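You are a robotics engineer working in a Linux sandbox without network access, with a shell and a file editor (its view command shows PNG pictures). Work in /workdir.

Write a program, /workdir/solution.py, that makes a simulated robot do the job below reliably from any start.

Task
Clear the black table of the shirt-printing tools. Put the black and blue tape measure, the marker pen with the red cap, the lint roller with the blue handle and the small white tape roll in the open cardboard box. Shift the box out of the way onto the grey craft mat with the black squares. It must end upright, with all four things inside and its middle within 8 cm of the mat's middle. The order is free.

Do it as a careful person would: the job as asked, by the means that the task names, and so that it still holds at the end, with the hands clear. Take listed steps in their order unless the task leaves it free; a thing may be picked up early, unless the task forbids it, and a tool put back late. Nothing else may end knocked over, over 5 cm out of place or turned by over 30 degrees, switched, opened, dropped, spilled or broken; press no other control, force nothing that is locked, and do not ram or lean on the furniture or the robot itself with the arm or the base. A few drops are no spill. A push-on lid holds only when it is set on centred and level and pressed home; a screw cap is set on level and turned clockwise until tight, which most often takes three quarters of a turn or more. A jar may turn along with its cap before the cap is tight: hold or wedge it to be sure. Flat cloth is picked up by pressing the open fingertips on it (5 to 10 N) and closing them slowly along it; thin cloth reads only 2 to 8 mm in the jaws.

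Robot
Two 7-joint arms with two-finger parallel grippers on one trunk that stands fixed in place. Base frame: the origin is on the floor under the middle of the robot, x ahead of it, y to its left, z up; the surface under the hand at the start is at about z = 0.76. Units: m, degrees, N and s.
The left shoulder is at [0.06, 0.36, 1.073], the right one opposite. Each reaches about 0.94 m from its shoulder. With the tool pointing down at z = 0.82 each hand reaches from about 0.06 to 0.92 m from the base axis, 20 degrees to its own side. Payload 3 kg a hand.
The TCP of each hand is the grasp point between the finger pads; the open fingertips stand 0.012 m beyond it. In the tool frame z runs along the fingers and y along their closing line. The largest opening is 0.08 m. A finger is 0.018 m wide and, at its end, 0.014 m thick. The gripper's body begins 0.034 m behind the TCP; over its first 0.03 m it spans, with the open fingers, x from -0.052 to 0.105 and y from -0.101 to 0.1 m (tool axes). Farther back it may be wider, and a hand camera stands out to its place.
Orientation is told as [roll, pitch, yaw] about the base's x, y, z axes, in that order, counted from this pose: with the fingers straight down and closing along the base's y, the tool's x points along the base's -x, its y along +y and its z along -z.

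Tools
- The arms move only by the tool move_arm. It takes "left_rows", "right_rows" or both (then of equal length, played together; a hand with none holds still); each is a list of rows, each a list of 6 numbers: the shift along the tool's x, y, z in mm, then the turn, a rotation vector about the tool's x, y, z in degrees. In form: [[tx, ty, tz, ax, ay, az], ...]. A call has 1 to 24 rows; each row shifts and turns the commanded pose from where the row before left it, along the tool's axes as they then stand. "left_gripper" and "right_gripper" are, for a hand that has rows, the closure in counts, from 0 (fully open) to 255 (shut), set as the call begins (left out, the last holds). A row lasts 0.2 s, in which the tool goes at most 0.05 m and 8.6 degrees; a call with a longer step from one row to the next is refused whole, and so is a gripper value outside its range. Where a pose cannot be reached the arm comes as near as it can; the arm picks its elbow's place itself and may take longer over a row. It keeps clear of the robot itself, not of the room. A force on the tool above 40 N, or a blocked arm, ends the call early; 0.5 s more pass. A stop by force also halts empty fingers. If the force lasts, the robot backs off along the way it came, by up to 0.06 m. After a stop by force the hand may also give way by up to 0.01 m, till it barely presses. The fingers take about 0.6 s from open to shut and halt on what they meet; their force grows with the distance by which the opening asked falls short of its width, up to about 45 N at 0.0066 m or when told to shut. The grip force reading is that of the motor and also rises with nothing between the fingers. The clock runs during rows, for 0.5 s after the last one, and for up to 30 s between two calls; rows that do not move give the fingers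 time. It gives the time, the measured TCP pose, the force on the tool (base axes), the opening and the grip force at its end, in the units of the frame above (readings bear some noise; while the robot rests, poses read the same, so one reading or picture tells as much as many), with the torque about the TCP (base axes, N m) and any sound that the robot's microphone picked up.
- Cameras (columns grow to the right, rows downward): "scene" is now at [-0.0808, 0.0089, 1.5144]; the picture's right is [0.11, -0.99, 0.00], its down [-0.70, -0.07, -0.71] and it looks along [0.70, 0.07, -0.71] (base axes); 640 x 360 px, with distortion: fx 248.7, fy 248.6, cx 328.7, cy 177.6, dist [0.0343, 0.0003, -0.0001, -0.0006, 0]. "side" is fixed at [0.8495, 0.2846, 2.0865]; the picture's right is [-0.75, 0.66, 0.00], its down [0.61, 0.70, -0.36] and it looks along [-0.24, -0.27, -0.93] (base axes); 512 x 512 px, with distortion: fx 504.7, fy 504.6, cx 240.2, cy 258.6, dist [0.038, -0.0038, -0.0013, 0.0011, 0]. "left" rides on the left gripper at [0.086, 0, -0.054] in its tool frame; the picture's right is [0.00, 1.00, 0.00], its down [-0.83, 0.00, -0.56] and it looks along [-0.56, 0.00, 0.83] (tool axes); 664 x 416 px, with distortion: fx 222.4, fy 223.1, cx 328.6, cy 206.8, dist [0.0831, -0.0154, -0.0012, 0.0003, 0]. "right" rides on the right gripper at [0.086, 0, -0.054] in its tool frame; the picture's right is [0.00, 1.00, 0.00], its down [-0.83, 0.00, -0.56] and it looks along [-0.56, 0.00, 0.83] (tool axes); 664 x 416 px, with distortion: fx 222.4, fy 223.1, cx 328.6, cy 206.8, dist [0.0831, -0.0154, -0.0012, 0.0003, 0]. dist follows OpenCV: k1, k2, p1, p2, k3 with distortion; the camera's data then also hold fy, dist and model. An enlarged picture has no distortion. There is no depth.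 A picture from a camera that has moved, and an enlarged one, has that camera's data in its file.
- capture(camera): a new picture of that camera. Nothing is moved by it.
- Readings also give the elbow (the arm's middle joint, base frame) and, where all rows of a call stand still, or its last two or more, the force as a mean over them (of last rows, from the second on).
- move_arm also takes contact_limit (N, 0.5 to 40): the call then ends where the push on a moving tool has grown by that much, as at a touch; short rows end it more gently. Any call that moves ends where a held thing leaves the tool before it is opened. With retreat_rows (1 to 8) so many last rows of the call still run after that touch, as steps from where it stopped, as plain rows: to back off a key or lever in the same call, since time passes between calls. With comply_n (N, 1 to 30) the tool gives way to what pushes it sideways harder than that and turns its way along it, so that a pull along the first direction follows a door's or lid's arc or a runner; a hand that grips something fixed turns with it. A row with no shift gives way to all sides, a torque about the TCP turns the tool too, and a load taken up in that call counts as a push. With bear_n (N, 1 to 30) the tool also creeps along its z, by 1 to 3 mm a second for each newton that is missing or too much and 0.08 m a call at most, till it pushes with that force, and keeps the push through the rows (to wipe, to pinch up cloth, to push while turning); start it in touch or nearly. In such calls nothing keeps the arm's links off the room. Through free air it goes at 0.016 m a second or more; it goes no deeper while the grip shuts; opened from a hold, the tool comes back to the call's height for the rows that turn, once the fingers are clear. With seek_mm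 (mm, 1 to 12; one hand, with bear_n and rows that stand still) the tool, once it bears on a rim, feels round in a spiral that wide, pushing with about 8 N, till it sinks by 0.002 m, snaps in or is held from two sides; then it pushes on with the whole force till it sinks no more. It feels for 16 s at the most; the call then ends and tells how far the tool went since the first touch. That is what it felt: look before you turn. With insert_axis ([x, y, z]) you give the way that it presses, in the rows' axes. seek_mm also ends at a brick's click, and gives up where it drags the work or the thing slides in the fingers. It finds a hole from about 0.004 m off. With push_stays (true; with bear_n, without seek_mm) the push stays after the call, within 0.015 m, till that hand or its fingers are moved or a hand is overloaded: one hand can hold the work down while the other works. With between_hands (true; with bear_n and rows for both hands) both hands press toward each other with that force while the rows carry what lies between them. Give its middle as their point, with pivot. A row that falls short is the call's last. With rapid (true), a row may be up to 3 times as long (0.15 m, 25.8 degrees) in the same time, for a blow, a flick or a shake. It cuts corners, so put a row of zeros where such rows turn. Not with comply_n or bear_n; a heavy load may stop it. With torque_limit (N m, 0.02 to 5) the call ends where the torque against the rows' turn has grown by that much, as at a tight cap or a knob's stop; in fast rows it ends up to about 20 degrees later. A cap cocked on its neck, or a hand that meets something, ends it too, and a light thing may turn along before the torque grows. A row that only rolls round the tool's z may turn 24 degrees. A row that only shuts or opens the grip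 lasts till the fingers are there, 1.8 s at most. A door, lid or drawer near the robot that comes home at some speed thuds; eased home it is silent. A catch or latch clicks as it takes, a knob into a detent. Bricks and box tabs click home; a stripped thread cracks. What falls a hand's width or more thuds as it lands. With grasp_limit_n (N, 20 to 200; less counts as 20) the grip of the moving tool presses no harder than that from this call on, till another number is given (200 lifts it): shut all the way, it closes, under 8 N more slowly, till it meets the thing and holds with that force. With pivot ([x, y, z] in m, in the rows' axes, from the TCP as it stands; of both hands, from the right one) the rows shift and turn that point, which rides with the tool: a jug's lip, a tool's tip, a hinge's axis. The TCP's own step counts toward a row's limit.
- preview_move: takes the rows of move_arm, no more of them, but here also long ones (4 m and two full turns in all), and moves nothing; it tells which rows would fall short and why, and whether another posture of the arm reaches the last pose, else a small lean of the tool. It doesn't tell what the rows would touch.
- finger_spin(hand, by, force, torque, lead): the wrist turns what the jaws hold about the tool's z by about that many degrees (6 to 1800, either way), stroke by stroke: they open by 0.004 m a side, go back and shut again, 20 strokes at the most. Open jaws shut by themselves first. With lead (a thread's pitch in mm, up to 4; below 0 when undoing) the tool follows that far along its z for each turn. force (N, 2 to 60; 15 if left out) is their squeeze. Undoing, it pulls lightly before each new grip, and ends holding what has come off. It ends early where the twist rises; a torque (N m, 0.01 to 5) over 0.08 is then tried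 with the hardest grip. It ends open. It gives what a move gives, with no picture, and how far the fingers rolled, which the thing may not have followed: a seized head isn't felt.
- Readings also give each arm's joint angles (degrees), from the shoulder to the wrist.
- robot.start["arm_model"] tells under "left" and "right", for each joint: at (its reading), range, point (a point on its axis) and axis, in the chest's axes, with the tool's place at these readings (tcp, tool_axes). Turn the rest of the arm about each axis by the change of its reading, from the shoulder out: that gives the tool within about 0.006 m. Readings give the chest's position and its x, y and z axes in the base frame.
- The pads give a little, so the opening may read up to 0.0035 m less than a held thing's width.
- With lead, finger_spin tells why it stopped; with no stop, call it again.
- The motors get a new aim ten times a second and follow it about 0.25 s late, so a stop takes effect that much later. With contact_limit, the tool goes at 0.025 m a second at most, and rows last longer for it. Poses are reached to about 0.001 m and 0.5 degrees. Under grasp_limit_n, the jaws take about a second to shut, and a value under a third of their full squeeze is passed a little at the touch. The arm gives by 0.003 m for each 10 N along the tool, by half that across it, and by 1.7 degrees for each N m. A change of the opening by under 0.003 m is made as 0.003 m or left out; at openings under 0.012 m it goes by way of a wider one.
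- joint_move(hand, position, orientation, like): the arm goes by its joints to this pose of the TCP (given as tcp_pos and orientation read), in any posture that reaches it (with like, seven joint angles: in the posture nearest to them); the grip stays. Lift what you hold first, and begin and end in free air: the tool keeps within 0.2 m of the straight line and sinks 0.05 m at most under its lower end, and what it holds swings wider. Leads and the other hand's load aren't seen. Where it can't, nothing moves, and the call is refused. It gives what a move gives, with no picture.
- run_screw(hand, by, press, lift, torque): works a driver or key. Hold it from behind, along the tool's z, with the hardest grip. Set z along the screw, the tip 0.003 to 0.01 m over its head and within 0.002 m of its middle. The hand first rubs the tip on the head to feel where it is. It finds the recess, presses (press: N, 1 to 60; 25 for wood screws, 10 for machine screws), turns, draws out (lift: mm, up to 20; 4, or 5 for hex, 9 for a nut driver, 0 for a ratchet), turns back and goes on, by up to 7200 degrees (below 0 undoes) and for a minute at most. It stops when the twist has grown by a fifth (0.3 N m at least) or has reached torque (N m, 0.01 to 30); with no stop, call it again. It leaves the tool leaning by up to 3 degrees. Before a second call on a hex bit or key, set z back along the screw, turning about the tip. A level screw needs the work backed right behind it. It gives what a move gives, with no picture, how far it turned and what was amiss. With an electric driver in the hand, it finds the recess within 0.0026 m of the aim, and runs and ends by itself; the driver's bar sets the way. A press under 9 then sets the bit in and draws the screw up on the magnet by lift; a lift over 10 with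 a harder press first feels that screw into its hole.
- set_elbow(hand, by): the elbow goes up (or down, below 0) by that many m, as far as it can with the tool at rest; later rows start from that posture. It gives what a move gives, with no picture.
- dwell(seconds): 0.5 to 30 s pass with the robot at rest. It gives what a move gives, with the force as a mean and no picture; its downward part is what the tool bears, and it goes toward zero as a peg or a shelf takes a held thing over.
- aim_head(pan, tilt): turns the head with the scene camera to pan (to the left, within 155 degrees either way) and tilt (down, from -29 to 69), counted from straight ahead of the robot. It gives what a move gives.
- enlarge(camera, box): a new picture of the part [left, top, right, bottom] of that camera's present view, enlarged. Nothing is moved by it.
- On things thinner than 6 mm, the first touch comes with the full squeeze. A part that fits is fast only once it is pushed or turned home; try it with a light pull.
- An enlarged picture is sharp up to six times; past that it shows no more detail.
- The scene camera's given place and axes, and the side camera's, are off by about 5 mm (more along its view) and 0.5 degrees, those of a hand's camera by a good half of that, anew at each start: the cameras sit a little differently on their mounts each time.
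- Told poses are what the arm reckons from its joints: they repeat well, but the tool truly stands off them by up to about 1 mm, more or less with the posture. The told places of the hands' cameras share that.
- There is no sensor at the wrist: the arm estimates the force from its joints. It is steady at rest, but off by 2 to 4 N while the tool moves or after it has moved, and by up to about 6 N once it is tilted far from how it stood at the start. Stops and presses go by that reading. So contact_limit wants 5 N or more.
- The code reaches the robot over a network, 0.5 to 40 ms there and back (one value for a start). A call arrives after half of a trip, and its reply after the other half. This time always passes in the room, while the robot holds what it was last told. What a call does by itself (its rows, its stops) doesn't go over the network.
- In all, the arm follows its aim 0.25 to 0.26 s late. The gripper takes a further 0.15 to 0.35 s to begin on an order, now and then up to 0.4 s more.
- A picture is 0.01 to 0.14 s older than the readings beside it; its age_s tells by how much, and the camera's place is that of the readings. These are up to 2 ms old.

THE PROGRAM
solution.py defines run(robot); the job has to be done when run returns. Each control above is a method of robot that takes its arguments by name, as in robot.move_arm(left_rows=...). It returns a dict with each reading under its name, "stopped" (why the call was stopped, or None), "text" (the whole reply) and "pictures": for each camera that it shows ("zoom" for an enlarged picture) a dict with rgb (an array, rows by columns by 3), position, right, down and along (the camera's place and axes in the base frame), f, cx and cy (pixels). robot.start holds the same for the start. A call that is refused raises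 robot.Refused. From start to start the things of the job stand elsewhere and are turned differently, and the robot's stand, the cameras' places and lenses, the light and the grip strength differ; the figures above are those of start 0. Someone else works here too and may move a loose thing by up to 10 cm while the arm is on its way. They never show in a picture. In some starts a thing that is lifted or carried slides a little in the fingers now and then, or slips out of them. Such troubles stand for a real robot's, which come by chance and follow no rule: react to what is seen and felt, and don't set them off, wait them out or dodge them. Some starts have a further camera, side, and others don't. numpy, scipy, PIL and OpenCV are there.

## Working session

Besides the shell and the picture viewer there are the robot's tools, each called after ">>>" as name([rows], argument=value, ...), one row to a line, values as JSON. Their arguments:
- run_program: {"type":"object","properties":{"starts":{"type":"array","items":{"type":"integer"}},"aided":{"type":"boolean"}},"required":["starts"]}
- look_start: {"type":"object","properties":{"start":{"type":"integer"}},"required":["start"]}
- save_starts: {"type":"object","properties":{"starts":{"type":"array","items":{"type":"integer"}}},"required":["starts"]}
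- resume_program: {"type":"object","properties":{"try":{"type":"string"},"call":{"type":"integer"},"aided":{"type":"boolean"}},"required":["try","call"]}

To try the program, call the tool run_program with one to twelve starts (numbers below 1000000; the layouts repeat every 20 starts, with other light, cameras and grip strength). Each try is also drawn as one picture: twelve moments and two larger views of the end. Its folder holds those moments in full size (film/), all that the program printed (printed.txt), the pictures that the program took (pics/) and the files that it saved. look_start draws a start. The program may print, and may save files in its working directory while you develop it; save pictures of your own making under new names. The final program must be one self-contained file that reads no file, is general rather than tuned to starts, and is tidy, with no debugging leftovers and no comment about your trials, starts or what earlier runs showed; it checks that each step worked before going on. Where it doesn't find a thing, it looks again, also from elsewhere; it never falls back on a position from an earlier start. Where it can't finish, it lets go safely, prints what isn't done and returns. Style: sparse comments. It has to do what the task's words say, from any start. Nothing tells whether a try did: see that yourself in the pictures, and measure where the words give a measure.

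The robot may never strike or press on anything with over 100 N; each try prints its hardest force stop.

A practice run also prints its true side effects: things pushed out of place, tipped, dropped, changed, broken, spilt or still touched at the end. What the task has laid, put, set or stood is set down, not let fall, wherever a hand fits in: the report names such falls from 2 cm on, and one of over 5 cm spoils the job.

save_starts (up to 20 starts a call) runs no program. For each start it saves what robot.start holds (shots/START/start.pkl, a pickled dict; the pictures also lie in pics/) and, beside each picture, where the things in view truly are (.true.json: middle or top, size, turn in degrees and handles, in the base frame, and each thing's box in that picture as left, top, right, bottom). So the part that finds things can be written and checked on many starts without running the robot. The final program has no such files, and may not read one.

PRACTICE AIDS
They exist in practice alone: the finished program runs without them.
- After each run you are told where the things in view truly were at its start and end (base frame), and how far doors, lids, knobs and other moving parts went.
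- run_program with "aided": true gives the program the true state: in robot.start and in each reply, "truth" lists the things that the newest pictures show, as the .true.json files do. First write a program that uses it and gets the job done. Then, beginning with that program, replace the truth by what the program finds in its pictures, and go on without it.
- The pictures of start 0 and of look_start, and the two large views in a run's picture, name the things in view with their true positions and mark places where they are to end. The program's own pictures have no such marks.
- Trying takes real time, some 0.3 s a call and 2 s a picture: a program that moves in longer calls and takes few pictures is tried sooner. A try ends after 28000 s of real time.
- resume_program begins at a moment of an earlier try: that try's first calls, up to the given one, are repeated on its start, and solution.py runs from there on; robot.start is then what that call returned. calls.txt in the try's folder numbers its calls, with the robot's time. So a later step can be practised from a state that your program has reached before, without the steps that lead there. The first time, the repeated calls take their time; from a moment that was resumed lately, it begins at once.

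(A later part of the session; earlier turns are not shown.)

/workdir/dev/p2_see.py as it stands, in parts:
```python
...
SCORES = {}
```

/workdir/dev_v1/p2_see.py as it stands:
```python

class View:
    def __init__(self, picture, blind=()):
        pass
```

```bash
cd /workdir; cat dev/hook_log.py; cat runs/012_start7/printed.txt | tail -30; cat runs/012_start7/moves.txt | head -60
```

```text
# ======== dev hooks: logging
import json, inspect
LOG=[]
def _who():
    return '<'.join([f.function for f in inspect.stack()[2:8] if f.function not in('move','to_height','travel','follow','look','_look','run','do')][:2])
def _pose(p): return None if p is None else [p.p.tolist(),p.R.tolist()]
def _look(self, arm):
    r=self.robot.capture(camera=arm.name)
    T={t['name']:t for t in r.get('truth',[]) if 'yaw' in t or t['name']=='sticky roll'}
    LOG.append(dict(who=_who(),hand=arm.name,tcp=arm.read_pos.tolist(),rpy=arm.read_angles.tolist(),width=arm.width,shift=arm.camera_shift.tolist(),box=_pose(self.box),
        loose={k:_pose(v) for k,v in self.loose.items()},packed={k:_pose(v) for k,v in self.packed.items()},
        load=arm.load and [arm.load.name,arm.load.pose.p.tolist(),arm.load.pose.R.tolist()],truth=T))
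    json.dump(LOG,open('log.json','w'))
    LOGF.write(f"   look #{len(LOG)-1} {_who()}\n")
    v=View(r['pictures'][arm.name],arm); v.truth=T
    return v
Job.look=_look
def send(self,rows,**o):
    reply=self.robot.move_arm(**{self.name+'_rows':rows},**o); self.read(reply)
    who=_who(); short=[l[:150] for l in reply['text'].split('\n') if 'out of reach' in l or 'sound' in l]
    LOGF.write(f"{reply['clock']} {who} {self.name} {len(rows)} {o} {self.read_pos} {self.read_angles.tolist()} w={self.width} F={reply[self.name+'_wrist_force']} q={[round(x) for x in reply[self.name+'_joint angles']]} {(reply['stopped'] or '')[:90]} {short or ''}\n"); LOGF.flush()
    if reply['stopped'] or short: print(reply['clock'],who,self.load and self.load.name,self.read_pos,self.width,(reply['stopped'] or '').split(': ',1)[-1][:28],short or '')
    return not reply['stopped']
Arm.send=send
LOGF=open('moves.txt','w')

_see_things,_see_box=see_things,see_box
def see_things(view,box,expected):
    seen=_see_things(view,box,expected); out=[]
    for n in ORDER:
        sc,P=SCORES[n]; t=view.truth.get(n); d=flat_distance(P.p,t['centre'])*1000 if P and t else -1
        out.append(f"{n[:6]} {sc:.2f}{'*' if n in seen else ''} d{d:.0f}")
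        if n in seen and view.truth and (d>20 or d<0): print('look',len(LOG)-1,'WRONG',out[-1])
    LOGF.write('      '+' | '.join(out)+'\n'); return seen
def see_box(view,expected=None):
    b=_see_box(view,expected); sc,P=SCORES['box']; t=view.truth.get('open cardboard box')
    d=((P.apply([-0.003,-0.002,0.08])-t['centre'])[:2]*1000).round(1) if t else None
    LOGF.write(f"      box {sc:.2f} {d} yaw {P.yaw:.1f} tilt {P.tilt:.1f} true {t and (t['yaw'],t['tilt'])}\n")
    if b is None or (t and np.linalg.norm(d)>13): print('look',len(LOG)-1,LOG[-1]['who'],'BOX',round(sc,2),d)
    return b
95.3 lower_into_box<set_down white tape roll [0.7014 0.0626 0.7885] 0.0492 the force on the tool change 
147.3 lower_into_box<set_down marker pen [0.7127 0.0201 0.7833] 0.0158 the force on the tool change 
3.2 swing<park right 13 {} [ 0.3599 -0.4201  1.1394] [0.0, -0.1, 0.0] w=0.0799 F=[-1.4, -0.5, 0.2] q=[7, -49, -14, 149, -11, 79, 0]  
4.9 swing<find_mat left 6 {'left_gripper': 0} [0.6205 0.1393 1.1506] [0.1, 0.1, 0.0] w=0.0799 F=[1.4, -0.5, -0.8] q=[11, 8, 11, 97, -2, 75, 22]  
   look #0 find_mat<<module>
      box 1.00 [-0.3 -2.1] yaw -0.4 tilt 0.0 true (-90.0, 0)
11.0 swing<look_over left 24 {'left_gripper': 0} [0.4753 0.1085 1.0986] [0.0, 13.6, -172.7] w=0.0799 F=[1.8, 1.0, 1.6] q=[21, -17, 12, 136, -7, 51, -136]  
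11.8 swing<look_over left 1 {'left_gripper': 0} [0.4701 0.1078 1.0969] [-0.2, 14.1, 179.8] w=0.0799 F=[1.1, 1.6, 0.4] q=[23, -19, 10, 138, -6, 49, -144]  
   look #1 look_over<find_box
      box 0.98 [1.  2.2] yaw -0.2 tilt 0.0 true (-90.0, 0)
17.3 swing<look_over left 24 {'left_gripper': 0} [0.4232 0.2548 1.0857] [0.2, 24.6, -7.2] w=0.0799 F=[-0.1, -1.1, -0.5] q=[-9, -16, 22, 130, 7, 90, 2]  
18.1 swing<look_over left 1 {'left_gripper': 0} [0.4204 0.2595 1.0852] [0.1, 24.8, -0.1] w=0.0799 F=[0.5, -0.1, -1.7] q=[-10, -16, 21, 131, 9, 90, 7]  
   look #2 look_over<survey
      white  0.98* d2 | marker 0.93* d2 | lint r 0.96* d2 | tape m 0.77* d8
21.4 swing<park left 5 {} [0.3602 0.4193 1.1396] [0.0, 0.1, -0.1] w=0.0799 F=[1.8, -0.6, 0.1] q=[-16, -47, 3, 149, 2, 78, -14]  
23.8 swing<look_over right 6 {'right_gripper': 0} [ 0.42   -0.2408  1.0841] [-0.3, 25.1, -0.3] w=0.0799 F=[-0.7, -0.5, -0.8] q=[18, -14, -2, 130, 6, 89, 14]  
   look #3 look_over<survey
      white  0.98* d7 | marker 0.97* d9 | lint r 0.99* d6 | tape m 0.94* d6
28.6 swing<park right 6 {} [ 0.3599 -0.4196  1.1394] [-0.1, 0.1, 0.0] w=0.0799 F=[0.0, -1.5, -0.4] q=[7, -48, -14, 149, -11, 79, 0]  
31.7 swing<take_box left 13 {'left_gripper': 32} [0.4451 0.1114 1.0099] [-0.1, 0.3, -90.3] w=0.0701 F=[2.1, 0.2, -0.8] q=[17, -11, 16, 140, 4, 51, -60]  
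32.6 take_box<bring_box left 2 {'left_gripper': 32} [0.4448 0.1123 0.9505] [-0.1, 0.2, -90.1] w=0.0701 F=[0.6, -1.1, 0.1] q=[16, -5, 16, 144, 2, 41, -59]  
   look #4 take_box<bring_box
      box 0.97 [-6.5  7. ] yaw -0.5 tilt 0.0 true (-90.0, 0)
36.4 take_box<bring_box left 15 {'contact_limit': 8} [0.4453 0.1122 0.8931] [-0.1, 0.2, -90.1] w=0.0701 F=[1.1, -1.8, -0.9] q=[16, 3, 16, 145, -2, 32, -56]  
37.7 grip<take_box left 1 {'left_gripper': 255} [0.4453 0.1121 0.8932] [-0.4, 0.1, -90.1] w=0.0154 F=[0.8, -1.8, -0.7] q=[16, 3, 16, 145, -2, 32, -56]  
39.0 carry_box<bring_box left 4 {} [0.445  0.1122 0.9299] [0.0, 0.3, -90.1] w=0.0151 F=[-0.5, -0.5, -2.0] q=[16, -2, 16, 145, 1, 38, -58]  
40.4 carry_box<bring_box left 4 {} [0.5094 0.0758 0.9288] [0.0, 0.3, -90.1] w=0.0151 F=[-0.2, 0.7, -2.1] q=[16, 9, 16, 130, -4, 41, -55]  
41.7 carry_box<bring_box left 4 {} [0.5774 0.0399 0.9296] [0.2, 0.1, -90.1] w=0.0151 F=[0.3, -0.2, -1.2] q=[18, 21, 15, 114, -7, 46, -53]  
44.6 carry_box<bring_box left 12 {'contact_limit': 8} [0.5775 0.0402 0.8945] [0.2, 0.1, -90.1] w=0.0151 F=[1.5, -0.2, -0.8] q=[18, 24, 14, 114, -9, 42, -52]  
46.2 grip<bring_box left 1 {'left_gripper': 32} [0.5773 0.04   0.8946] [-0.1, 0.0, -90.1] w=0.0701 F=[0.7, -0.1, -0.6] q=[18, 24, 14, 114, -9, 43, -53]  
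47.5 swing<look_over left 4 {} [0.5774 0.0402 1.0102] [-0.2, 0.0, -90.0] w=0.0701 F=[1.8, -0.6, -1.6] q=[16, 14, 16, 110, -5, 57, -55]  
50.7 swing<look_over left 13 {'left_gripper': 0} [0.6062 0.0399 1.0973] [-0.2, 14.1, -180.0] w=0.0799 F=[0.8, -0.3, 0.6] q=[10, 8, 23, 108, -14, 53, -140]  
   look #5 look_over<find_box
      box 1.00 [0.6 1.9] yaw -0.1 tilt 0.0 true (-90.0, 1)
      white  0.48 d356 | marker 0.92* d5 | lint r 0.98* d7 | tape m 0.28 d287
54.7 swing<adjust_camera left 2 {'left_gripper': 0} [0.6506 0.0402 1.0714] [0.0, 0.1, 179.9] w=0.0799 F=[1.9, -0.1, -0.2] q=[10, 24, 23, 88, -10, 70, -146]  
   look #6 adjust_camera<pick
      box 1.00 [2.1 2. ] yaw -0.1 tilt 0.0 true (-90.0, 1)
61.0 swing<adjust_camera left 24 {'left_gripper': 0} [0.7044 0.0396 1.0713] [-0.1, -0.1, 0.0] w=0.0799 F=[-0.4, -0.7, 2.6] q=[28, 32, -2, 72, 1, 75, 26]  
   look #7 adjust_camera<pick
      box 0.93 [-0.7 -2. ] yaw 0.1 tilt 0.0 true (-90.0, 1)
63.9 swing<pick left 10 {'left_gripper': 0} [0.4044 0.2437 1.0107] [0.2, 12.0, -44.9] w=0.0799 F=[1.0, 0.0, -1.2] q=[22, -22, -1, 149, -6, 64, -21]  
   look #8 sight_grasp<pick
      white  1.08* d0 | marker 1.03* d1 | lint r 1.06* d1 | tape m 0.27 d573
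66.9 swing<pick left 2 {'left_gripper': 0} [0.3513 0.1925 1.0109] [0.3, 12.0, -44.8] w=0.0799 F=[1.0, -0.6, 0.8] q=[27, -26, 4, 153, -1, 65, -14]  
68.6 pick<load_next left 6 {} [0.3273 0.2178 0.8465] [0.2, 12.1, -44.9] w=0.0799 F=[0.5, 0.6, -1.7] q=[24, -7, 5, 166, -5, 32, -11]  
   look #9 sight_grasp<pick
      white  1.05* d2 | marker 1.01* d2 | lint r 0.36 d126 | tape m 0.52 d350
72.0 pick<load_next left 1 {'left_gripper': 0} [0.3285 0.2172 0.8467] [0.2, 12.1, -44.8] w=0.0799 F=[-0.1, 0.4, -1.4] q=[24, -7, 5, 166, -5, 33, -11]  
75.5 pick<load_next left 15 {'contact_limit': 10} [0.3181 0.2275 0.7766] [0.2, 12.1, -44.9] w=0.0799 F=[2.2, -0.9, 0.7] q=[23, 9, 2, 166, -15, 17, -4]  
77.2 grip<pick left 1 {'left_gripper': 255} [0.318  0.2276 0.7763] [0.2, 12.1, -44.9] w=0.0492 F=[2.5, -1.2, 0.9] q=[23, 9, 2, 166, -15, 17, -4]  
79.7 pick<load_next left 10 {} [0.3527 0.1917 1.0103] [0.2, 12.1, -44.9] w=0.0492 F=[1.1, -0.9, -1.7] q=[27, -26, 4, 153, -2, 65, -14]  
82.2 swing<stow left 10 {} [0.6941 0.0384 1.0703] [0.2, 0.2, -29.8] w=0.0492 F=[0.7, 2.6, -1.6] q=[25, 31, 3, 75, -2, 74, -2]  
   look #10 stow<load_next
      box 0.99 [-0.5 -0.3] yaw -0.3 tilt 0.0 true (-90.0, 1)
83.6 lower_into_box<set_down left 3 {} [0.693  0.0376 0.9906] [-0.1, -0.1, -30.3] w=0.0492 F=[0.1, -1.0, 2.9] q=[24, 33, 3, 83, -2, 64, -2]  
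89.0 lower_into_box<set_down left 24 {'contact_limit': 8} [0.6933 0.0376 0.87  ] [-0.1, 0.0, -30.3] w=0.0492 F=[1.5, -2.1, -1.0] q=[24, 42, 3, 87, -3, 51, -2]  
90.1 lower_into_box<set_down left 3 {} [0.7011 0.0619 0.87  ] [-0.2, 0.0, -30.3] w=0.0492 F=[1.1, -1.0, 0.2] q=[22, 41, 3, 88, -2, 51, -4]  
95.3 lower_into_box<set_down left 22 {'contact_limit': 8} [0.7014 0.0626 0.7885] [0.0, -0.1, -30.3] w=0.0492 F=[1.8, -0.1, 0.0] q=[23, 50, 3, 87, -3, 44, -4] stopped in row 22 (left hand): the force on the tool changed by as much as was asked; the  
96.5 grip<set_down left 1 {'left_gripper': 60} [0.7015 0.0626 0.7888] [0.0, -0.1, -30.3] w=0.0612 F=[1.6, -0.6, 0.4] q=[23, 50, 3, 87, -3, 44, -4]  
97.3 sweep<set_down left 1 {} [0.7009 0.0626 0.8072] [0.0, -0.1, -30.3] w=0.0612 F=[0.9, -0.1, -0.4] q=[23, 47, 3, 88, -3, 45, -4]  
99.1 sweep<set_down left 6 {'left_gripper': 255} [0.6847 0.0132 0.807 ] [0.1, -0.1, -30.2] w=0.0 F=[2.4, -1.6, -1.0] q=[26, 49, 3, 85, -3, 46, 1]  
```

View /workdir/runs/012_start7/film.png

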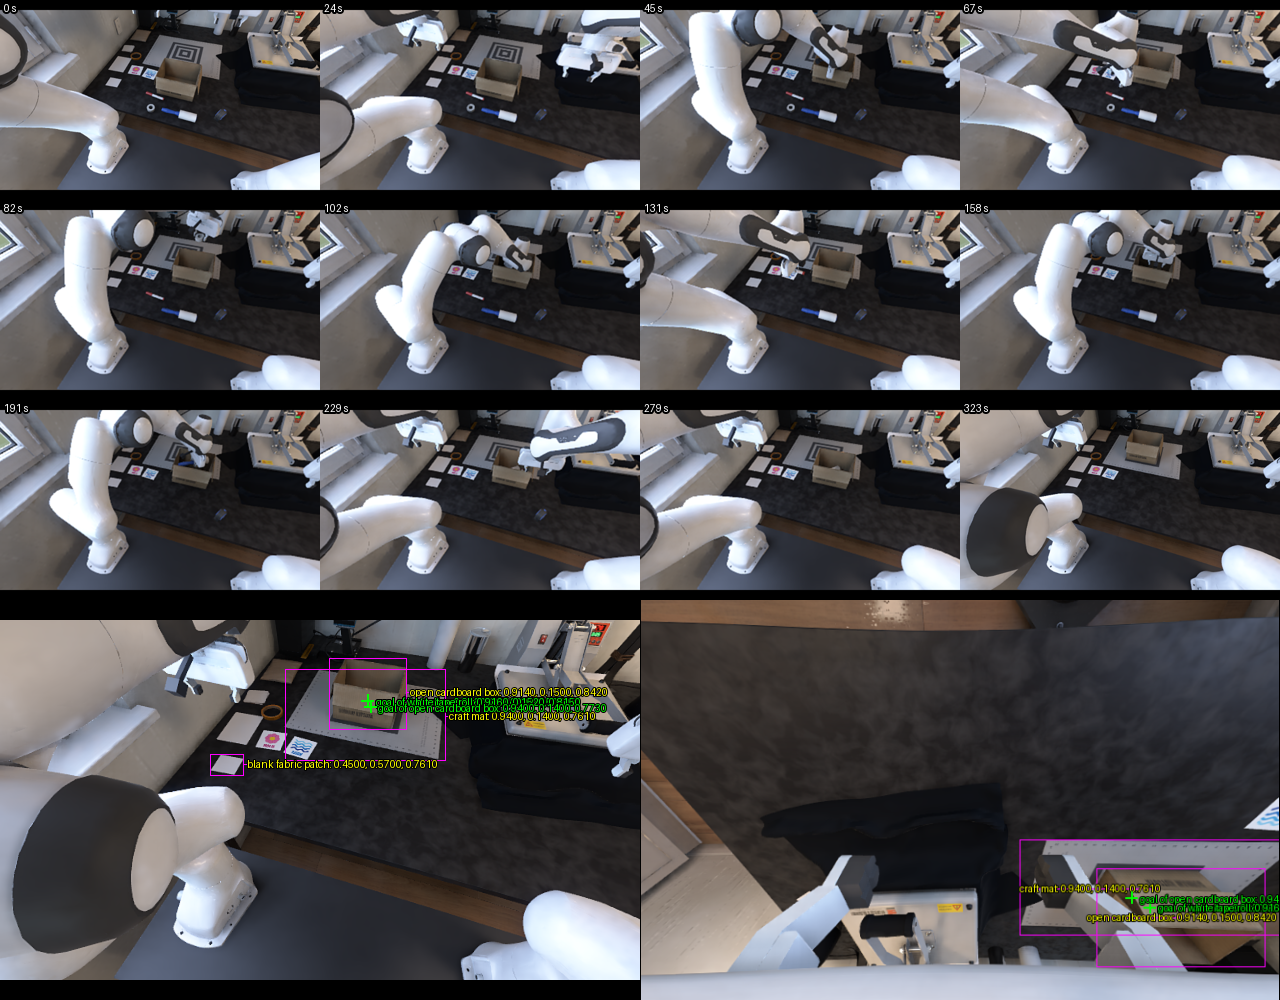

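```bash
cd /workdir; cat > dev/build.sh <<'EOF'
#!/bin/bash
cd /workdir
if [ $# -eq 0 ]; then cat dev/p1_geo.py dev/p2_see.py dev/p3_job.py | grep -v SCORES > solution.py
else cat dev/p1_geo.py dev/p2_see.py dev/p3_job.py "$@" > solution.py; fi
python3 -m py_compile solution.py && wc -l solution.py && md5sum solution.py
EOF
bash dev/build.sh; awk 'length>120{print FILENAME": "FNR": "length}' solution.py; python3 -m pyflakes solution.py 2>&1 | head; mkdir -p keep; cp solution.py keep/v3_clean.py
```

```text
1128 solution.py
4d1bdffc51eaab1a7bf641877dc66358  solution.py
solution.py: 359: 129
solution.py: 404: 123
solution.py: 428: 125
solution.py: 461: 124
solution.py: 489: 121
solution.py: 496: 125
solution.py: 528: 121
solution.py: 995: 122
solution.py: 1014: 124
python3.13: No module named pyflakes
```

>>> run_program(starts=[17,18,19])

```text
start 17: the program ran to its end; ended at 318 s after 157 calls; force stops 0; side effects: none; picture: runs/013_start17/film.png
truly, at the start (base frame, m): tape measure middle [0.393, -0.202, 0.793], turned 141.0 degrees; open cardboard box middle [0.484, 0.011, 0.849], turned -91.0 degrees; marker pen middle [0.354, 0.141, 0.77], turned 2.0 degrees; lint roller middle [0.267, -0.05, 0.786], turned -90.0 degrees; white tape roll middle [0.369, 0.313, 0.769], turned 169.0 degrees; craft mat middle [0.89, 0.04, 0.761], turned -90.0 degrees
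truly, at the end (base frame, m): tape measure middle [0.836, 0.031, 0.801], turned 0.0 degrees; open cardboard box middle [0.878, 0.045, 0.842], turned -90.0 degrees; marker pen middle [0.9, -0.066, 0.778], turned 0.0 degrees; lint roller middle [0.874, 0.084, 0.794], turned -46.0 degrees; white tape roll middle [0.935, 0.138, 0.777], turned 176.0 degrees; craft mat middle [0.89, 0.04, 0.761], turned -90.0 degrees; blank fabric patch middle [0.4, 0.47, 0.761], its own corners [[0.357, 0.512, 0.761], [0.363, 0.422, 0.761], [0.443, 0.428, 0.761], [0.437, 0.518, 0.761]], 100% lying open; flower transfer middle [0.57, 0.37, 0.76], its own corners [[0.515, 0.414, 0.76], [0.526, 0.315, 0.76], [0.625, 0.325, 0.76], [0.615, 0.425, 0.76]], 100% lying open
truly, parts that move: sticky roll turns from 0 (shut) to 360 (open) degrees: 0 at the start, -0.2 to 0 on the way, -0.2 at the end

start 18: the program ran to its end; ended at 334 s after 167 calls; force stops 0; side effects: none; picture: runs/013_start18/film.png
truly, at the start (base frame, m): tape measure middle [0.399, -0.191, 0.793], turned -63.0 degrees; open cardboard box middle [0.496, 0.009, 0.85], turned -89.0 degrees; marker pen middle [0.362, 0.042, 0.769], turned -12.0 degrees; lint roller middle [0.267, -0.05, 0.786], turned -90.0 degrees; white tape roll middle [0.411, 0.319, 0.769], turned -130.0 degrees; craft mat middle [0.89, 0.04, 0.761], turned -90.0 degrees
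truly, at the end (base frame, m): tape measure middle [0.837, 0.032, 0.801], turned 0.0 degrees; open cardboard box middle [0.875, 0.047, 0.842], turned -90.0 degrees; marker pen middle [0.9, -0.028, 0.776], turned -179.0 degrees; lint roller middle [0.877, 0.082, 0.794], turned -47.0 degrees; white tape roll middle [0.937, 0.138, 0.777], turned -132.0 degrees; craft mat middle [0.89, 0.04, 0.761], turned -90.0 degrees; blank fabric patch middle [0.4, 0.47, 0.761], its own corners [[0.357, 0.512, 0.761], [0.363, 0.422, 0.761], [0.443, 0.428, 0.761], [0.437, 0.518, 0.761]], 100% lying open; flower transfer middle [0.57, 0.37, 0.76], its own corners [[0.515, 0.414, 0.76], [0.526, 0.315, 0.76], [0.625, 0.325, 0.76], [0.615, 0.425, 0.76]], 100% lying open
truly, parts that move: sticky roll turns from 0 (shut) to 360 (open) degrees: 0 at the start, -0.4 to 0 on the way, -0.3 at the end

start 19: the program ran to its end; ended at 318 s after 155 calls; force stops 0; side effects: none; picture: runs/013_start19/film.png
truly, at the start (base frame, m): tape measure middle [0.389, -0.185, 0.793], turned -167.0 degrees; open cardboard box middle [0.537, 0.158, 0.84], turned -90.0 degrees; marker pen middle [0.36, 0.372, 0.769], turned -58.0 degrees; lint roller middle [0.318, 0.1, 0.786], turned -90.0 degrees; white tape roll middle [0.338, 0.553, 0.769], turned 158.0 degrees; craft mat middle [0.94, 0.19, 0.761], turned -90.0 degrees
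truly, at the end (base frame, m): tape measure middle [0.878, 0.172, 0.801], turned -1.0 degrees; open cardboard box middle [0.923, 0.186, 0.842], turned -90.0 degrees; marker pen middle [0.945, 0.113, 0.776], turned 6.0 degrees; lint roller middle [0.919, 0.22, 0.794], turned -46.0 degrees; white tape roll middle [0.98, 0.279, 0.777], turned 151.0 degrees; craft mat middle [0.94, 0.19, 0.761], turned -90.0 degrees; blank fabric patch middle [0.45, 0.62, 0.761], its own corners [[0.407, 0.662, 0.761], [0.413, 0.572, 0.761], [0.493, 0.578, 0.761], [0.487, 0.668, 0.761]], 100% lying open
truly, parts that move: sticky roll turns from 0 (shut) to 360 (open) degrees: 0 at the start, 0 to 0 on the way, 0 at the end
```

```bash
cd /workdir; bash dev/build.sh dev/hook_log.py
```

```text
1174 solution.py
8a77353bc134e45dfce8de06a16c1ebb  solution.py
```

>>> run_program(starts=[20,21,23,24,25,26,28,29,30,31,33,36], aided=true)

```text
start 20: the program ran to its end; ended at 314 s after 156 calls; force stops 0; side effects: none; picture: runs/014_start20/film.png
truly, at the start (base frame, m): tape measure middle [0.348, -0.264, 0.793], turned 29.0 degrees; open cardboard box middle [0.49, 0.06, 0.849], turned -92.0 degrees; marker pen middle [0.358, 0.167, 0.768], turned -167.0 degrees; lint roller middle [0.268, 0.0, 0.786], turned -90.0 degrees; white tape roll middle [0.415, 0.264, 0.769], turned 135.0 degrees; craft mat middle [0.89, 0.09, 0.761], turned -90.0 degrees
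truly, at the end (base frame, m): tape measure middle [0.845, 0.078, 0.801], turned 180.0 degrees; open cardboard box middle [0.891, 0.091, 0.842], turned -90.0 degrees; marker pen middle [0.916, 0.016, 0.776], turned 179.0 degrees; lint roller middle [0.889, 0.125, 0.794], turned -47.0 degrees; white tape roll middle [0.945, 0.184, 0.777], turned 126.0 degrees; craft mat middle [0.89, 0.09, 0.761], turned -90.0 degrees; blank fabric patch middle [0.4, 0.52, 0.761], its own corners [[0.357, 0.562, 0.761], [0.363, 0.472, 0.761], [0.443, 0.478, 0.761], [0.437, 0.568, 0.761]], 100% lying open; flower transfer middle [0.57, 0.42, 0.76], its own corners [[0.515, 0.464, 0.76], [0.526, 0.365, 0.76], [0.625, 0.376, 0.76], [0.614, 0.475, 0.76]], 100% lying open; wave transfer middle [0.565, 0.295, 0.76], its own corners [[0.52, 0.349, 0.76], [0.511, 0.25, 0.76], [0.61, 0.241, 0.76], [0.619, 0.34, 0.76]], 100% lying open
truly, parts that move: sticky roll turns from 0 (shut) to 360 (open) degrees: 0 at the start, -0.1 to 0 on the way, -0.1 at the end
90.8 lower_into_box<set_down white tape roll [0.6416 0.0676 0.7842] 0.0489 the force on the tool change 
196.2 lower_into_box<set_down lint roller [0.6235 0.0678 0.7946] 0.0507 the force on the tool change 
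256.4 lower_into_box<set_down tape measure [0.5843 0.0288 0.8161] 0.032 the force on the tool change

start 21: the program ran to its end; ended at 315 s after 154 calls; force stops 0; side effects: none; picture: runs/014_start21/film.png
truly, at the start (base frame, m): tape measure middle [0.375, -0.245, 0.793], turned 14.0 degrees; open cardboard box middle [0.546, 0.159, 0.85], turned -88.0 degrees; marker pen middle [0.342, 0.496, 0.769], turned 148.0 degrees; lint roller middle [0.318, 0.1, 0.786], turned -90.0 degrees; white tape roll middle [0.445, 0.178, 0.769], turned 31.0 degrees; craft mat middle [0.94, 0.19, 0.761], turned -90.0 degrees
truly, at the end (base frame, m): tape measure middle [0.889, 0.183, 0.801], turned 0.0 degrees; open cardboard box middle [0.925, 0.198, 0.842], turned -90.0 degrees; marker pen middle [0.947, 0.12, 0.776], turned -179.0 degrees; lint roller middle [0.921, 0.24, 0.794], turned -45.0 degrees; white tape roll middle [0.971, 0.296, 0.777], turned 40.0 degrees; craft mat middle [0.94, 0.19, 0.761], turned -90.0 degrees; blank fabric patch middle [0.45, 0.62, 0.761], its own corners [[0.407, 0.662, 0.761], [0.413, 0.572, 0.761], [0.493, 0.578, 0.761], [0.487, 0.668, 0.761]], 100% lying open
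truly, parts that move: sticky roll turns from 0 (shut) to 360 (open) degrees: 0 at the start, -5.9 to 0 on the way, -5.9 at the end

start 23: the program ran to its end; ended at 311 s after 159 calls; force stops 0; side effects: none; picture: runs/014_start23/film.png
truly, at the start (base frame, m): tape measure middle [0.389, -0.259, 0.793], turned -19.0 degrees; open cardboard box middle [0.487, 0.108, 0.84], turned -90.0 degrees; marker pen middle [0.341, 0.153, 0.769], turned -63.0 degrees; lint roller middle [0.268, 0.05, 0.786], turned -90.0 degrees; white tape roll middle [0.382, 0.324, 0.769], turned 66.0 degrees; craft mat middle [0.89, 0.14, 0.761], turned -90.0 degrees
truly, at the end (base frame, m): tape measure middle [0.853, 0.132, 0.81], turned -149.0 degrees; open cardboard box middle [0.893, 0.14, 0.842], turned -90.0 degrees; marker pen middle [0.881, 0.174, 0.777], turned -157.0 degrees; lint roller middle [0.902, 0.11, 0.798], turned -138.0 degrees; white tape roll middle [0.916, 0.139, 0.777], turned 77.0 degrees; craft mat middle [0.89, 0.14, 0.761], turned -90.0 degrees; blank fabric patch middle [0.4, 0.57, 0.761], its own corners [[0.357, 0.612, 0.761], [0.363, 0.522, 0.761], [0.443, 0.528, 0.761], [0.437, 0.618, 0.761]], 100% lying open; flower transfer middle [0.57, 0.47, 0.76], its own corners [[0.515, 0.514, 0.76], [0.526, 0.415, 0.76], [0.625, 0.425, 0.76], [0.615, 0.525, 0.76]], 100% lying open; wave transfer middle [0.565, 0.345, 0.76], its own corners [[0.52, 0.399, 0.76], [0.511, 0.299, 0.76], [0.611, 0.291, 0.76], [0.619, 0.39, 0.76]], 100% lying open
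truly, parts that move: sticky roll turns from 0 (shut) to 360 (open) degrees: 0 at the start, 0 to 20 on the way, 11.3 at the end
41.5 carry_box<bring_box None [0.5225 0.0401 0.9228] 0.0085 the force on the tool change 
77.8 lower_into_box<set_down white tape roll [0.6335 0.0487 0.9889] 0.0389 the held thing left the tool 
look 11 WRONG tape m 0.78* d26
155.3 lower_into_box<set_down lint roller [0.6225 0.0142 0.7997] 0.0507 the force on the tool change 
199.2 pick<load_next tape measure [ 0.3786 -0.2576  0.8998] 0.0 the held thing left the tool 
237.6 lower_into_box<set_down tape measure [0.5916 0.0459 0.8306] 0.0318 the force on the tool change 
238.9 lower_into_box<set_down tape measure [0.5911 0.0456 0.8306] 0.0318 the force on the tool change

start 24: the program ran to its end; ended at 315 s after 154 calls; force stops 0; side effects: none; picture: runs/014_start24/film.png
truly, at the start (base frame, m): tape measure middle [0.392, -0.193, 0.793], turned 16.0 degrees; open cardboard box middle [0.487, 0.008, 0.84], turned -90.0 degrees; marker pen middle [0.356, 0.187, 0.769], turned -40.0 degrees; lint roller middle [0.267, -0.05, 0.786], turned -90.0 degrees; white tape roll middle [0.446, 0.298, 0.769], turned -152.0 degrees; craft mat middle [0.89, 0.04, 0.761], turned -90.0 degrees
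truly, at the end (base frame, m): tape measure middle [0.833, 0.032, 0.801], turned -180.0 degrees; open cardboard box middle [0.877, 0.046, 0.842], turned -90.0 degrees; marker pen middle [0.898, -0.021, 0.777], turned 0.0 degrees; lint roller middle [0.872, 0.082, 0.794], turned -46.0 degrees; white tape roll middle [0.936, 0.139, 0.777], turned -159.0 degrees; craft mat middle [0.89, 0.04, 0.761], turned -90.0 degrees; blank fabric patch middle [0.4, 0.47, 0.761], its own corners [[0.357, 0.512, 0.761], [0.363, 0.422, 0.761], [0.443, 0.428, 0.761], [0.437, 0.518, 0.761]], 100% lying open; flower transfer middle [0.57, 0.37, 0.76], its own corners [[0.515, 0.414, 0.76], [0.526, 0.315, 0.76], [0.625, 0.325, 0.76], [0.615, 0.425, 0.76]], 100% lying open
truly, parts that move: sticky roll turns from 0 (shut) to 360 (open) degrees: 0 at the start, -0.7 to 0 on the way, -0.7 at the end
92.0 lower_into_box<set_down white tape roll [0.647  0.0564 0.784 ] 0.0488 the force on the tool change

start 25: the program ran to its end; ended at 470 s after 230 calls; force stops 0; side effects: none; picture: runs/014_start25/film.png
truly, at the start (base frame, m): tape measure middle [0.491, -0.034, 0.793], turned -145.0 degrees; open cardboard box middle [0.537, 0.158, 0.84], turned -90.0 degrees; marker pen middle [0.349, 0.398, 0.769], turned 1.0 degrees; lint roller middle [0.318, 0.1, 0.786], turned -90.0 degrees; white tape roll middle [0.322, 0.464, 0.769], turned -112.0 degrees; craft mat middle [0.94, 0.19, 0.761], turned -90.0 degrees
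truly, at the end (base frame, m): tape measure middle [0.897, 0.174, 0.801], turned -1.0 degrees; open cardboard box middle [0.925, 0.193, 0.842], turned -90.0 degrees; marker pen middle [0.94, 0.12, 0.776], turned 1.0 degrees; lint roller middle [0.928, 0.234, 0.794], turned -46.0 degrees; white tape roll middle [0.983, 0.287, 0.777], turned -30.0 degrees; craft mat middle [0.94, 0.19, 0.761], turned -90.0 degrees; blank fabric patch middle [0.45, 0.62, 0.761], its own corners [[0.407, 0.662, 0.761], [0.413, 0.572, 0.761], [0.493, 0.578, 0.761], [0.487, 0.668, 0.761]], 100% lying open
truly, parts that move: sticky roll turns from 0 (shut) to 360 (open) degrees: 0 at the start, -1.5 to 0.5 on the way, -1.5 at the end
251.2 carry_box<bring_box None [0.5829 0.0565 0.9169] 0.0099 the force on the tool change 
293.3 swing<look_over None [0.8331 0.1987 1.031 ] 0.0798  ['left hand out of reach, approached as far as the arm can: row 4 (row 4: the arm is stretched; short by 0.005 m and 3.0 degrees)']

start 26: the program ran to its end; ended at 494 s after 256 calls; force stops 0; side effects: none; picture: runs/014_start26/film.png
truly, at the start (base frame, m): tape measure middle [0.467, -0.299, 0.793], turned -134.0 degrees; open cardboard box middle [0.544, 0.112, 0.849], turned -89.0 degrees; marker pen middle [0.402, 0.115, 0.769], turned 30.0 degrees; lint roller middle [0.318, 0.05, 0.786], turned -90.0 degrees; white tape roll middle [0.384, 0.423, 0.769], turned -29.0 degrees; craft mat middle [0.94, 0.14, 0.761], turned -90.0 degrees
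truly, at the end (base frame, m): tape measure middle [0.873, 0.137, 0.801], turned 1.0 degrees; open cardboard box middle [0.915, 0.15, 0.842], turned -90.0 degrees; marker pen middle [0.933, 0.078, 0.777], turned -179.0 degrees; lint roller middle [0.911, 0.19, 0.794], turned -44.0 degrees; white tape roll middle [0.971, 0.244, 0.777], turned -29.0 degrees; craft mat middle [0.94, 0.14, 0.761], turned -90.0 degrees; blank fabric patch middle [0.45, 0.57, 0.761], its own corners [[0.407, 0.612, 0.761], [0.413, 0.522, 0.761], [0.493, 0.528, 0.761], [0.487, 0.618, 0.761]], 100% lying open
truly, parts that move: sticky roll turns from 0 (shut) to 360 (open) degrees: 0 at the start, -3.3 to 0 on the way, -2.3 at the end; heat press handle turns from 0 (shut) to 76 (open) degrees: -0 at the start, -0 to -0 on the way, -0 at the end
39.8 carry_box<bring_box None [0.584  0.0398 0.9281] 0.0071 the force on the tool change 
88.6 lower_into_box<set_down white tape roll [0.708  0.0743 0.7883] 0.0483 the force on the tool change 
125.2 pick<load_next marker pen [0.4078 0.1153 0.9027] 0.0 the held thing left the tool 
look 14 stow<load_next BOX 0.04 [-434.5  230.9]
199.0 pick<load_next lint roller [0.3178 0.0401 0.8804] 0.0 the held thing left the tool 
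look 21 stow<load_next BOX 1.0 [-9.8 13.3]
361.2 pick<load_next tape measure [ 0.4622 -0.3012  0.8874] 0.0 the held thing left the tool 
380.2 pick<load_next tape measure [ 0.4604 -0.301   0.9272] 0.0 the held thing left the tool 
454.6 carry_box<bring_box None [0.7123 0.0935 0.925 ] 0.0085 the force on the tool change

start 28: the program ran to its end; ended at 432 s after 219 calls; force stops 0; side effects: none; picture: runs/014_start28/film.png
truly, at the start (base frame, m): tape measure middle [0.32, -0.139, 0.793], turned -53.0 degrees; open cardboard box middle [0.537, 0.158, 0.84], turned -90.0 degrees; marker pen middle [0.381, 0.28, 0.769], turned 100.0 degrees; lint roller middle [0.318, 0.1, 0.786], turned -90.0 degrees; white tape roll middle [0.353, 0.402, 0.769], turned 97.0 degrees; craft mat middle [0.94, 0.19, 0.761], turned -90.0 degrees
truly, at the end (base frame, m): tape measure middle [0.884, 0.167, 0.801], turned 152.0 degrees; open cardboard box middle [0.923, 0.194, 0.842], turned -90.0 degrees; marker pen middle [0.918, 0.185, 0.776], turned -30.0 degrees; lint roller middle [0.924, 0.233, 0.812], turned -46.0 degrees; white tape roll middle [0.949, 0.219, 0.777], turned 69.0 degrees; craft mat middle [0.94, 0.19, 0.761], turned -90.0 degrees; blank fabric patch middle [0.45, 0.62, 0.761], its own corners [[0.407, 0.662, 0.761], [0.413, 0.572, 0.761], [0.493, 0.578, 0.761], [0.487, 0.668, 0.761]], 100% lying open
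truly, parts that move: sticky roll turns from 0 (shut) to 360 (open) degrees: 0 at the start, -0.1 to 59.9 on the way, 59.5 at the end
189.9 pick<load_next lint roller [0.3176 0.0917 0.8936] 0.0219 the held thing left the tool 
210.5 pick<load_next lint roller [0.3166 0.1006 0.9124] 0.0003 the held thing left the tool 
233.9 swing<stow lint roller [0.5518 0.0475 1.051 ] 0.0 the held thing left the tool 
291.4 lower_into_box<set_down lint roller [0.7055 0.0686 0.8132] 0.0505 the force on the tool change 
292.7 lower_into_box<set_down lint roller [0.705  0.0685 0.813 ] 0.0505 the force on the tool change 
324.9 pick<load_next tape measure [ 0.3124 -0.128   0.9217] 0.0 the held thing left the tool 
360.3 lower_into_box<set_down tape measure [0.6701 0.0226 0.8296] 0.0321 the force on the tool change 
361.5 lower_into_box<set_down tape measure [0.6699 0.0219 0.8295] 0.0321 the force on the tool change 
401.9 carry_box<bring_box None [0.8264 0.1967 0.8999] 0.014 the force on the tool change

start 29: the program ran to its end; ended at 349 s after 168 calls; force stops 0; side effects: none; picture: runs/014_start29/film.png
truly, at the start (base frame, m): tape measure middle [0.395, -0.151, 0.793], turned -177.0 degrees; open cardboard box middle [0.535, 0.16, 0.849], turned -91.0 degrees; marker pen middle [0.439, 0.281, 0.77], turned 19.0 degrees; lint roller middle [0.318, 0.1, 0.786], turned -90.0 degrees; white tape roll middle [0.345, 0.53, 0.769], turned -119.0 degrees; craft mat middle [0.94, 0.19, 0.761], turned -90.0 degrees
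truly, at the end (base frame, m): tape measure middle [0.881, 0.177, 0.801], turned 0.0 degrees; open cardboard box middle [0.923, 0.192, 0.842], turned -90.0 degrees; marker pen middle [0.943, 0.081, 0.777], turned 1.0 degrees; lint roller middle [0.919, 0.229, 0.794], turned -47.0 degrees; white tape roll middle [0.969, 0.289, 0.777], turned -85.0 degrees; craft mat middle [0.94, 0.19, 0.761], turned -90.0 degrees; blank fabric patch middle [0.45, 0.62, 0.761], its own corners [[0.407, 0.662, 0.761], [0.413, 0.572, 0.761], [0.493, 0.578, 0.761], [0.487, 0.668, 0.761]], 100% lying open
truly, parts that move: sticky roll turns from 0 (shut) to 360 (open) degrees: 0 at the start, 0 to 0 on the way, 0 at the end
look 0 find_mat<<module> BOX 0.7 [56.1 -3.5]
85.6 swing<stow white tape roll [0.4768 0.4715 1.0278] 0.0029 the held thing left the tool

start 30: the program ran to its end; ended at 357 s after 180 calls; force stops 0; side effects: none; picture: runs/014_start30/film.png
truly, at the start (base frame, m): tape measure middle [0.361, -0.338, 0.793], turned -72.0 degrees; open cardboard box middle [0.537, 0.108, 0.84], turned -90.0 degrees; marker pen middle [0.292, 0.492, 0.769], turned 81.0 degrees; lint roller middle [0.318, 0.05, 0.786], turned -90.0 degrees; white tape roll middle [0.432, 0.265, 0.769], turned 35.0 degrees; craft mat middle [0.94, 0.14, 0.761], turned -90.0 degrees
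truly, at the end (base frame, m): tape measure middle [0.928, 0.12, 0.801], turned -149.0 degrees; open cardboard box middle [0.912, 0.144, 0.842], turned -90.0 degrees; marker pen middle [0.944, 0.1, 0.776], turned 31.0 degrees; lint roller middle [0.916, 0.184, 0.797], turned -133.0 degrees; white tape roll middle [0.965, 0.239, 0.777], turned 32.0 degrees; craft mat middle [0.94, 0.14, 0.761], turned -90.0 degrees; blank fabric patch middle [0.45, 0.57, 0.761], its own corners [[0.407, 0.612, 0.761], [0.413, 0.522, 0.761], [0.493, 0.528, 0.761], [0.487, 0.618, 0.761]], 100% lying open
truly, parts that move: sticky roll turns from 0 (shut) to 360 (open) degrees: 0 at the start, -47.7 to 3.8 on the way, -33 at the end
138.0 swing<stow marker pen [0.6996 0.0336 1.0684] 0.0 the held thing left the tool 
217.0 pick<load_next tape measure [ 0.3742 -0.3843  0.9426] 0.0 the held thing left the tool 
235.9 pick<load_next tape measure [ 0.3781 -0.4167  0.8983] 0.0 the held thing left the tool 
269.6 lower_into_box<set_down tape measure [0.7081 0.0378 0.852 ] 0.0319 the force on the tool change 
271.1 lower_into_box<set_down tape measure [0.7083 0.0378 0.8505] 0.0319 the force on the tool change 
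287.1 lower_into_box<set_down tape measure [0.6881 0.0107 0.8154] 0.0319 the force on the tool change

start 31: the program ran to its end; ended at 415 s after 204 calls; force stops 0; side effects: none; picture: runs/014_start31/film.png
truly, at the start (base frame, m): tape measure middle [0.333, -0.283, 0.793], turned 121.0 degrees; open cardboard box middle [0.485, 0.104, 0.849], turned -90.0 degrees; marker pen middle [0.344, 0.459, 0.769], turned 3.0 degrees; lint roller middle [0.268, 0.05, 0.786], turned -90.0 degrees; white tape roll middle [0.43, 0.243, 0.769], turned 122.0 degrees; craft mat middle [0.89, 0.14, 0.761], turned -90.0 degrees
truly, at the end (base frame, m): tape measure middle [0.912, 0.159, 0.796], turned 115.0 degrees; open cardboard box middle [0.886, 0.132, 0.842], turned -91.0 degrees; marker pen middle [0.902, 0.136, 0.777], turned -1.0 degrees; lint roller middle [0.881, 0.105, 0.795], turned -45.0 degrees; white tape roll middle [0.944, 0.227, 0.777], turned 127.0 degrees; craft mat middle [0.89, 0.14, 0.761], turned -90.0 degrees; blank fabric patch middle [0.4, 0.57, 0.761], its own corners [[0.357, 0.612, 0.761], [0.363, 0.522, 0.761], [0.443, 0.528, 0.761], [0.437, 0.618, 0.761]], 100% lying open; flower transfer middle [0.57, 0.47, 0.76], its own corners [[0.515, 0.514, 0.76], [0.526, 0.415, 0.76], [0.625, 0.426, 0.76], [0.614, 0.525, 0.76]], 100% lying open; wave transfer middle [0.565, 0.345, 0.76], its own corners [[0.52, 0.399, 0.76], [0.511, 0.3, 0.76], [0.61, 0.291, 0.76], [0.619, 0.39, 0.76]], 100% lying open
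truly, parts that move: sticky roll turns from 0 (shut) to 360 (open) degrees: 0 at the start, -25.8 to 0 on the way, -24.8 at the end
look 0 find_mat<<module> BOX 0.14 [392.2 484.8]
91.7 lower_into_box<set_down white tape roll [0.6474 0.0711 0.7876] 0.0484 the force on the tool change 
134.2 lower_into_box<set_down marker pen [0.6505 0.0516 0.9879] 0.0 the held thing left the tool 
173.7 lower_into_box<set_down lint roller [0.6325 0.0169 0.7967] 0.0507 the force on the tool change 
237.2 pick<load_next tape measure [ 0.3582 -0.3242  0.914 ] 0.0 the held thing left the tool 
look 27 stow<load_next BOX 0.0 [-395.6 -535.2]
259.8 pick<load_next tape measure [ 0.3523 -0.2902  0.9035] 0.0495 the held thing left the tool 
look 30 stow<load_next BOX 0.39 [31.4 -0.5]
303.3 pick<load_next tape measure [ 0.3762 -0.2622  0.9888] 0.0 the held thing left the tool 
look 35 stow<load_next BOX 0.56 [ 0.4 -3.6]
343.7 lower_into_box<set_down tape measure [0.6531 0.0649 0.8103] 0.0718 the force on the tool change 
345.1 lower_into_box<set_down tape measure [0.6534 0.0646 0.8098] 0.0718 the force on the tool change

start 33: the program ran to its end; ended at 353 s after 178 calls; force stops 0; side effects: none; picture: runs/014_start33/film.png
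truly, at the start (base frame, m): tape measure middle [0.318, -0.208, 0.793], turned 44.0 degrees; open cardboard box middle [0.487, 0.008, 0.84], turned -90.0 degrees; marker pen middle [0.375, 0.367, 0.769], turned 174.0 degrees; lint roller middle [0.267, -0.05, 0.786], turned -90.0 degrees; white tape roll middle [0.28, 0.127, 0.769], turned 125.0 degrees; craft mat middle [0.89, 0.04, 0.761], turned -90.0 degrees
truly, at the end (base frame, m): tape measure middle [0.827, 0.031, 0.801], turned -179.0 degrees; open cardboard box middle [0.876, 0.045, 0.842], turned -90.0 degrees; marker pen middle [0.898, -0.02, 0.777], turned 179.0 degrees; lint roller middle [0.872, 0.08, 0.794], turned -46.0 degrees; white tape roll middle [0.935, 0.136, 0.777], turned 136.0 degrees; craft mat middle [0.89, 0.04, 0.761], turned -90.0 degrees; blank fabric patch middle [0.4, 0.47, 0.761], its own corners [[0.357, 0.512, 0.761], [0.363, 0.422, 0.761], [0.443, 0.428, 0.761], [0.437, 0.518, 0.761]], 100% lying open; flower transfer middle [0.57, 0.37, 0.76], its own corners [[0.515, 0.414, 0.76], [0.526, 0.315, 0.76], [0.625, 0.325, 0.76], [0.615, 0.425, 0.76]], 100% lying open
truly, parts that move: sticky roll turns from 0 (shut) to 360 (open) degrees: 0 at the start, -0.3 to 0 on the way, -0.3 at the end
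237.5 pick<load_next tape measure [ 0.3279 -0.197   0.9037] 0.0 the held thing left the tool 
258.2 pick<load_next tape measure [ 0.327  -0.2039  0.9151] 0.0 the held thing left the tool 
294.8 lower_into_box<set_down tape measure [0.5873 0.0283 0.8158] 0.032 the force on the tool change

start 36: the program ran to its end; ended at 317 s after 154 calls; force stops 0; side effects: none; picture: runs/014_start36/film.png
truly, at the start (base frame, m): tape measure middle [0.304, -0.371, 0.793], turned 43.0 degrees; open cardboard box middle [0.486, 0.103, 0.85], turned -90.0 degrees; marker pen middle [0.384, 0.406, 0.769], turned -72.0 degrees; lint roller middle [0.268, 0.05, 0.786], turned -90.0 degrees; white tape roll middle [0.422, 0.23, 0.769], turned -31.0 degrees; craft mat middle [0.89, 0.14, 0.761], turned -90.0 degrees
truly, at the end (base frame, m): tape measure middle [0.843, 0.123, 0.811], turned 180.0 degrees; open cardboard box middle [0.886, 0.137, 0.842], turned -90.0 degrees; marker pen middle [0.912, 0.063, 0.776], turned 7.0 degrees; lint roller middle [0.885, 0.17, 0.794], turned -46.0 degrees; white tape roll middle [0.947, 0.229, 0.777], turned -30.0 degrees; craft mat middle [0.89, 0.14, 0.761], turned -90.0 degrees; blank fabric patch middle [0.4, 0.57, 0.761], its own corners [[0.357, 0.612, 0.761], [0.363, 0.522, 0.761], [0.443, 0.528, 0.761], [0.437, 0.618, 0.761]], 100% lying open; flower transfer middle [0.57, 0.47, 0.76], its own corners [[0.515, 0.514, 0.76], [0.526, 0.415, 0.76], [0.625, 0.426, 0.76], [0.614, 0.525, 0.76]], 100% lying open; wave transfer middle [0.565, 0.345, 0.76], its own corners [[0.52, 0.399, 0.76], [0.511, 0.3, 0.76], [0.61, 0.291, 0.76], [0.619, 0.39, 0.76]], 100% lying open
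truly, parts that move: sticky roll turns from 0 (shut) to 360 (open) degrees: 0 at the start, -0.1 to 0 on the way, -0.1 at the end
258.4 lower_into_box<set_down tape measure [0.5934 0.0246 0.8181] 0.032 the force on the tool change
```

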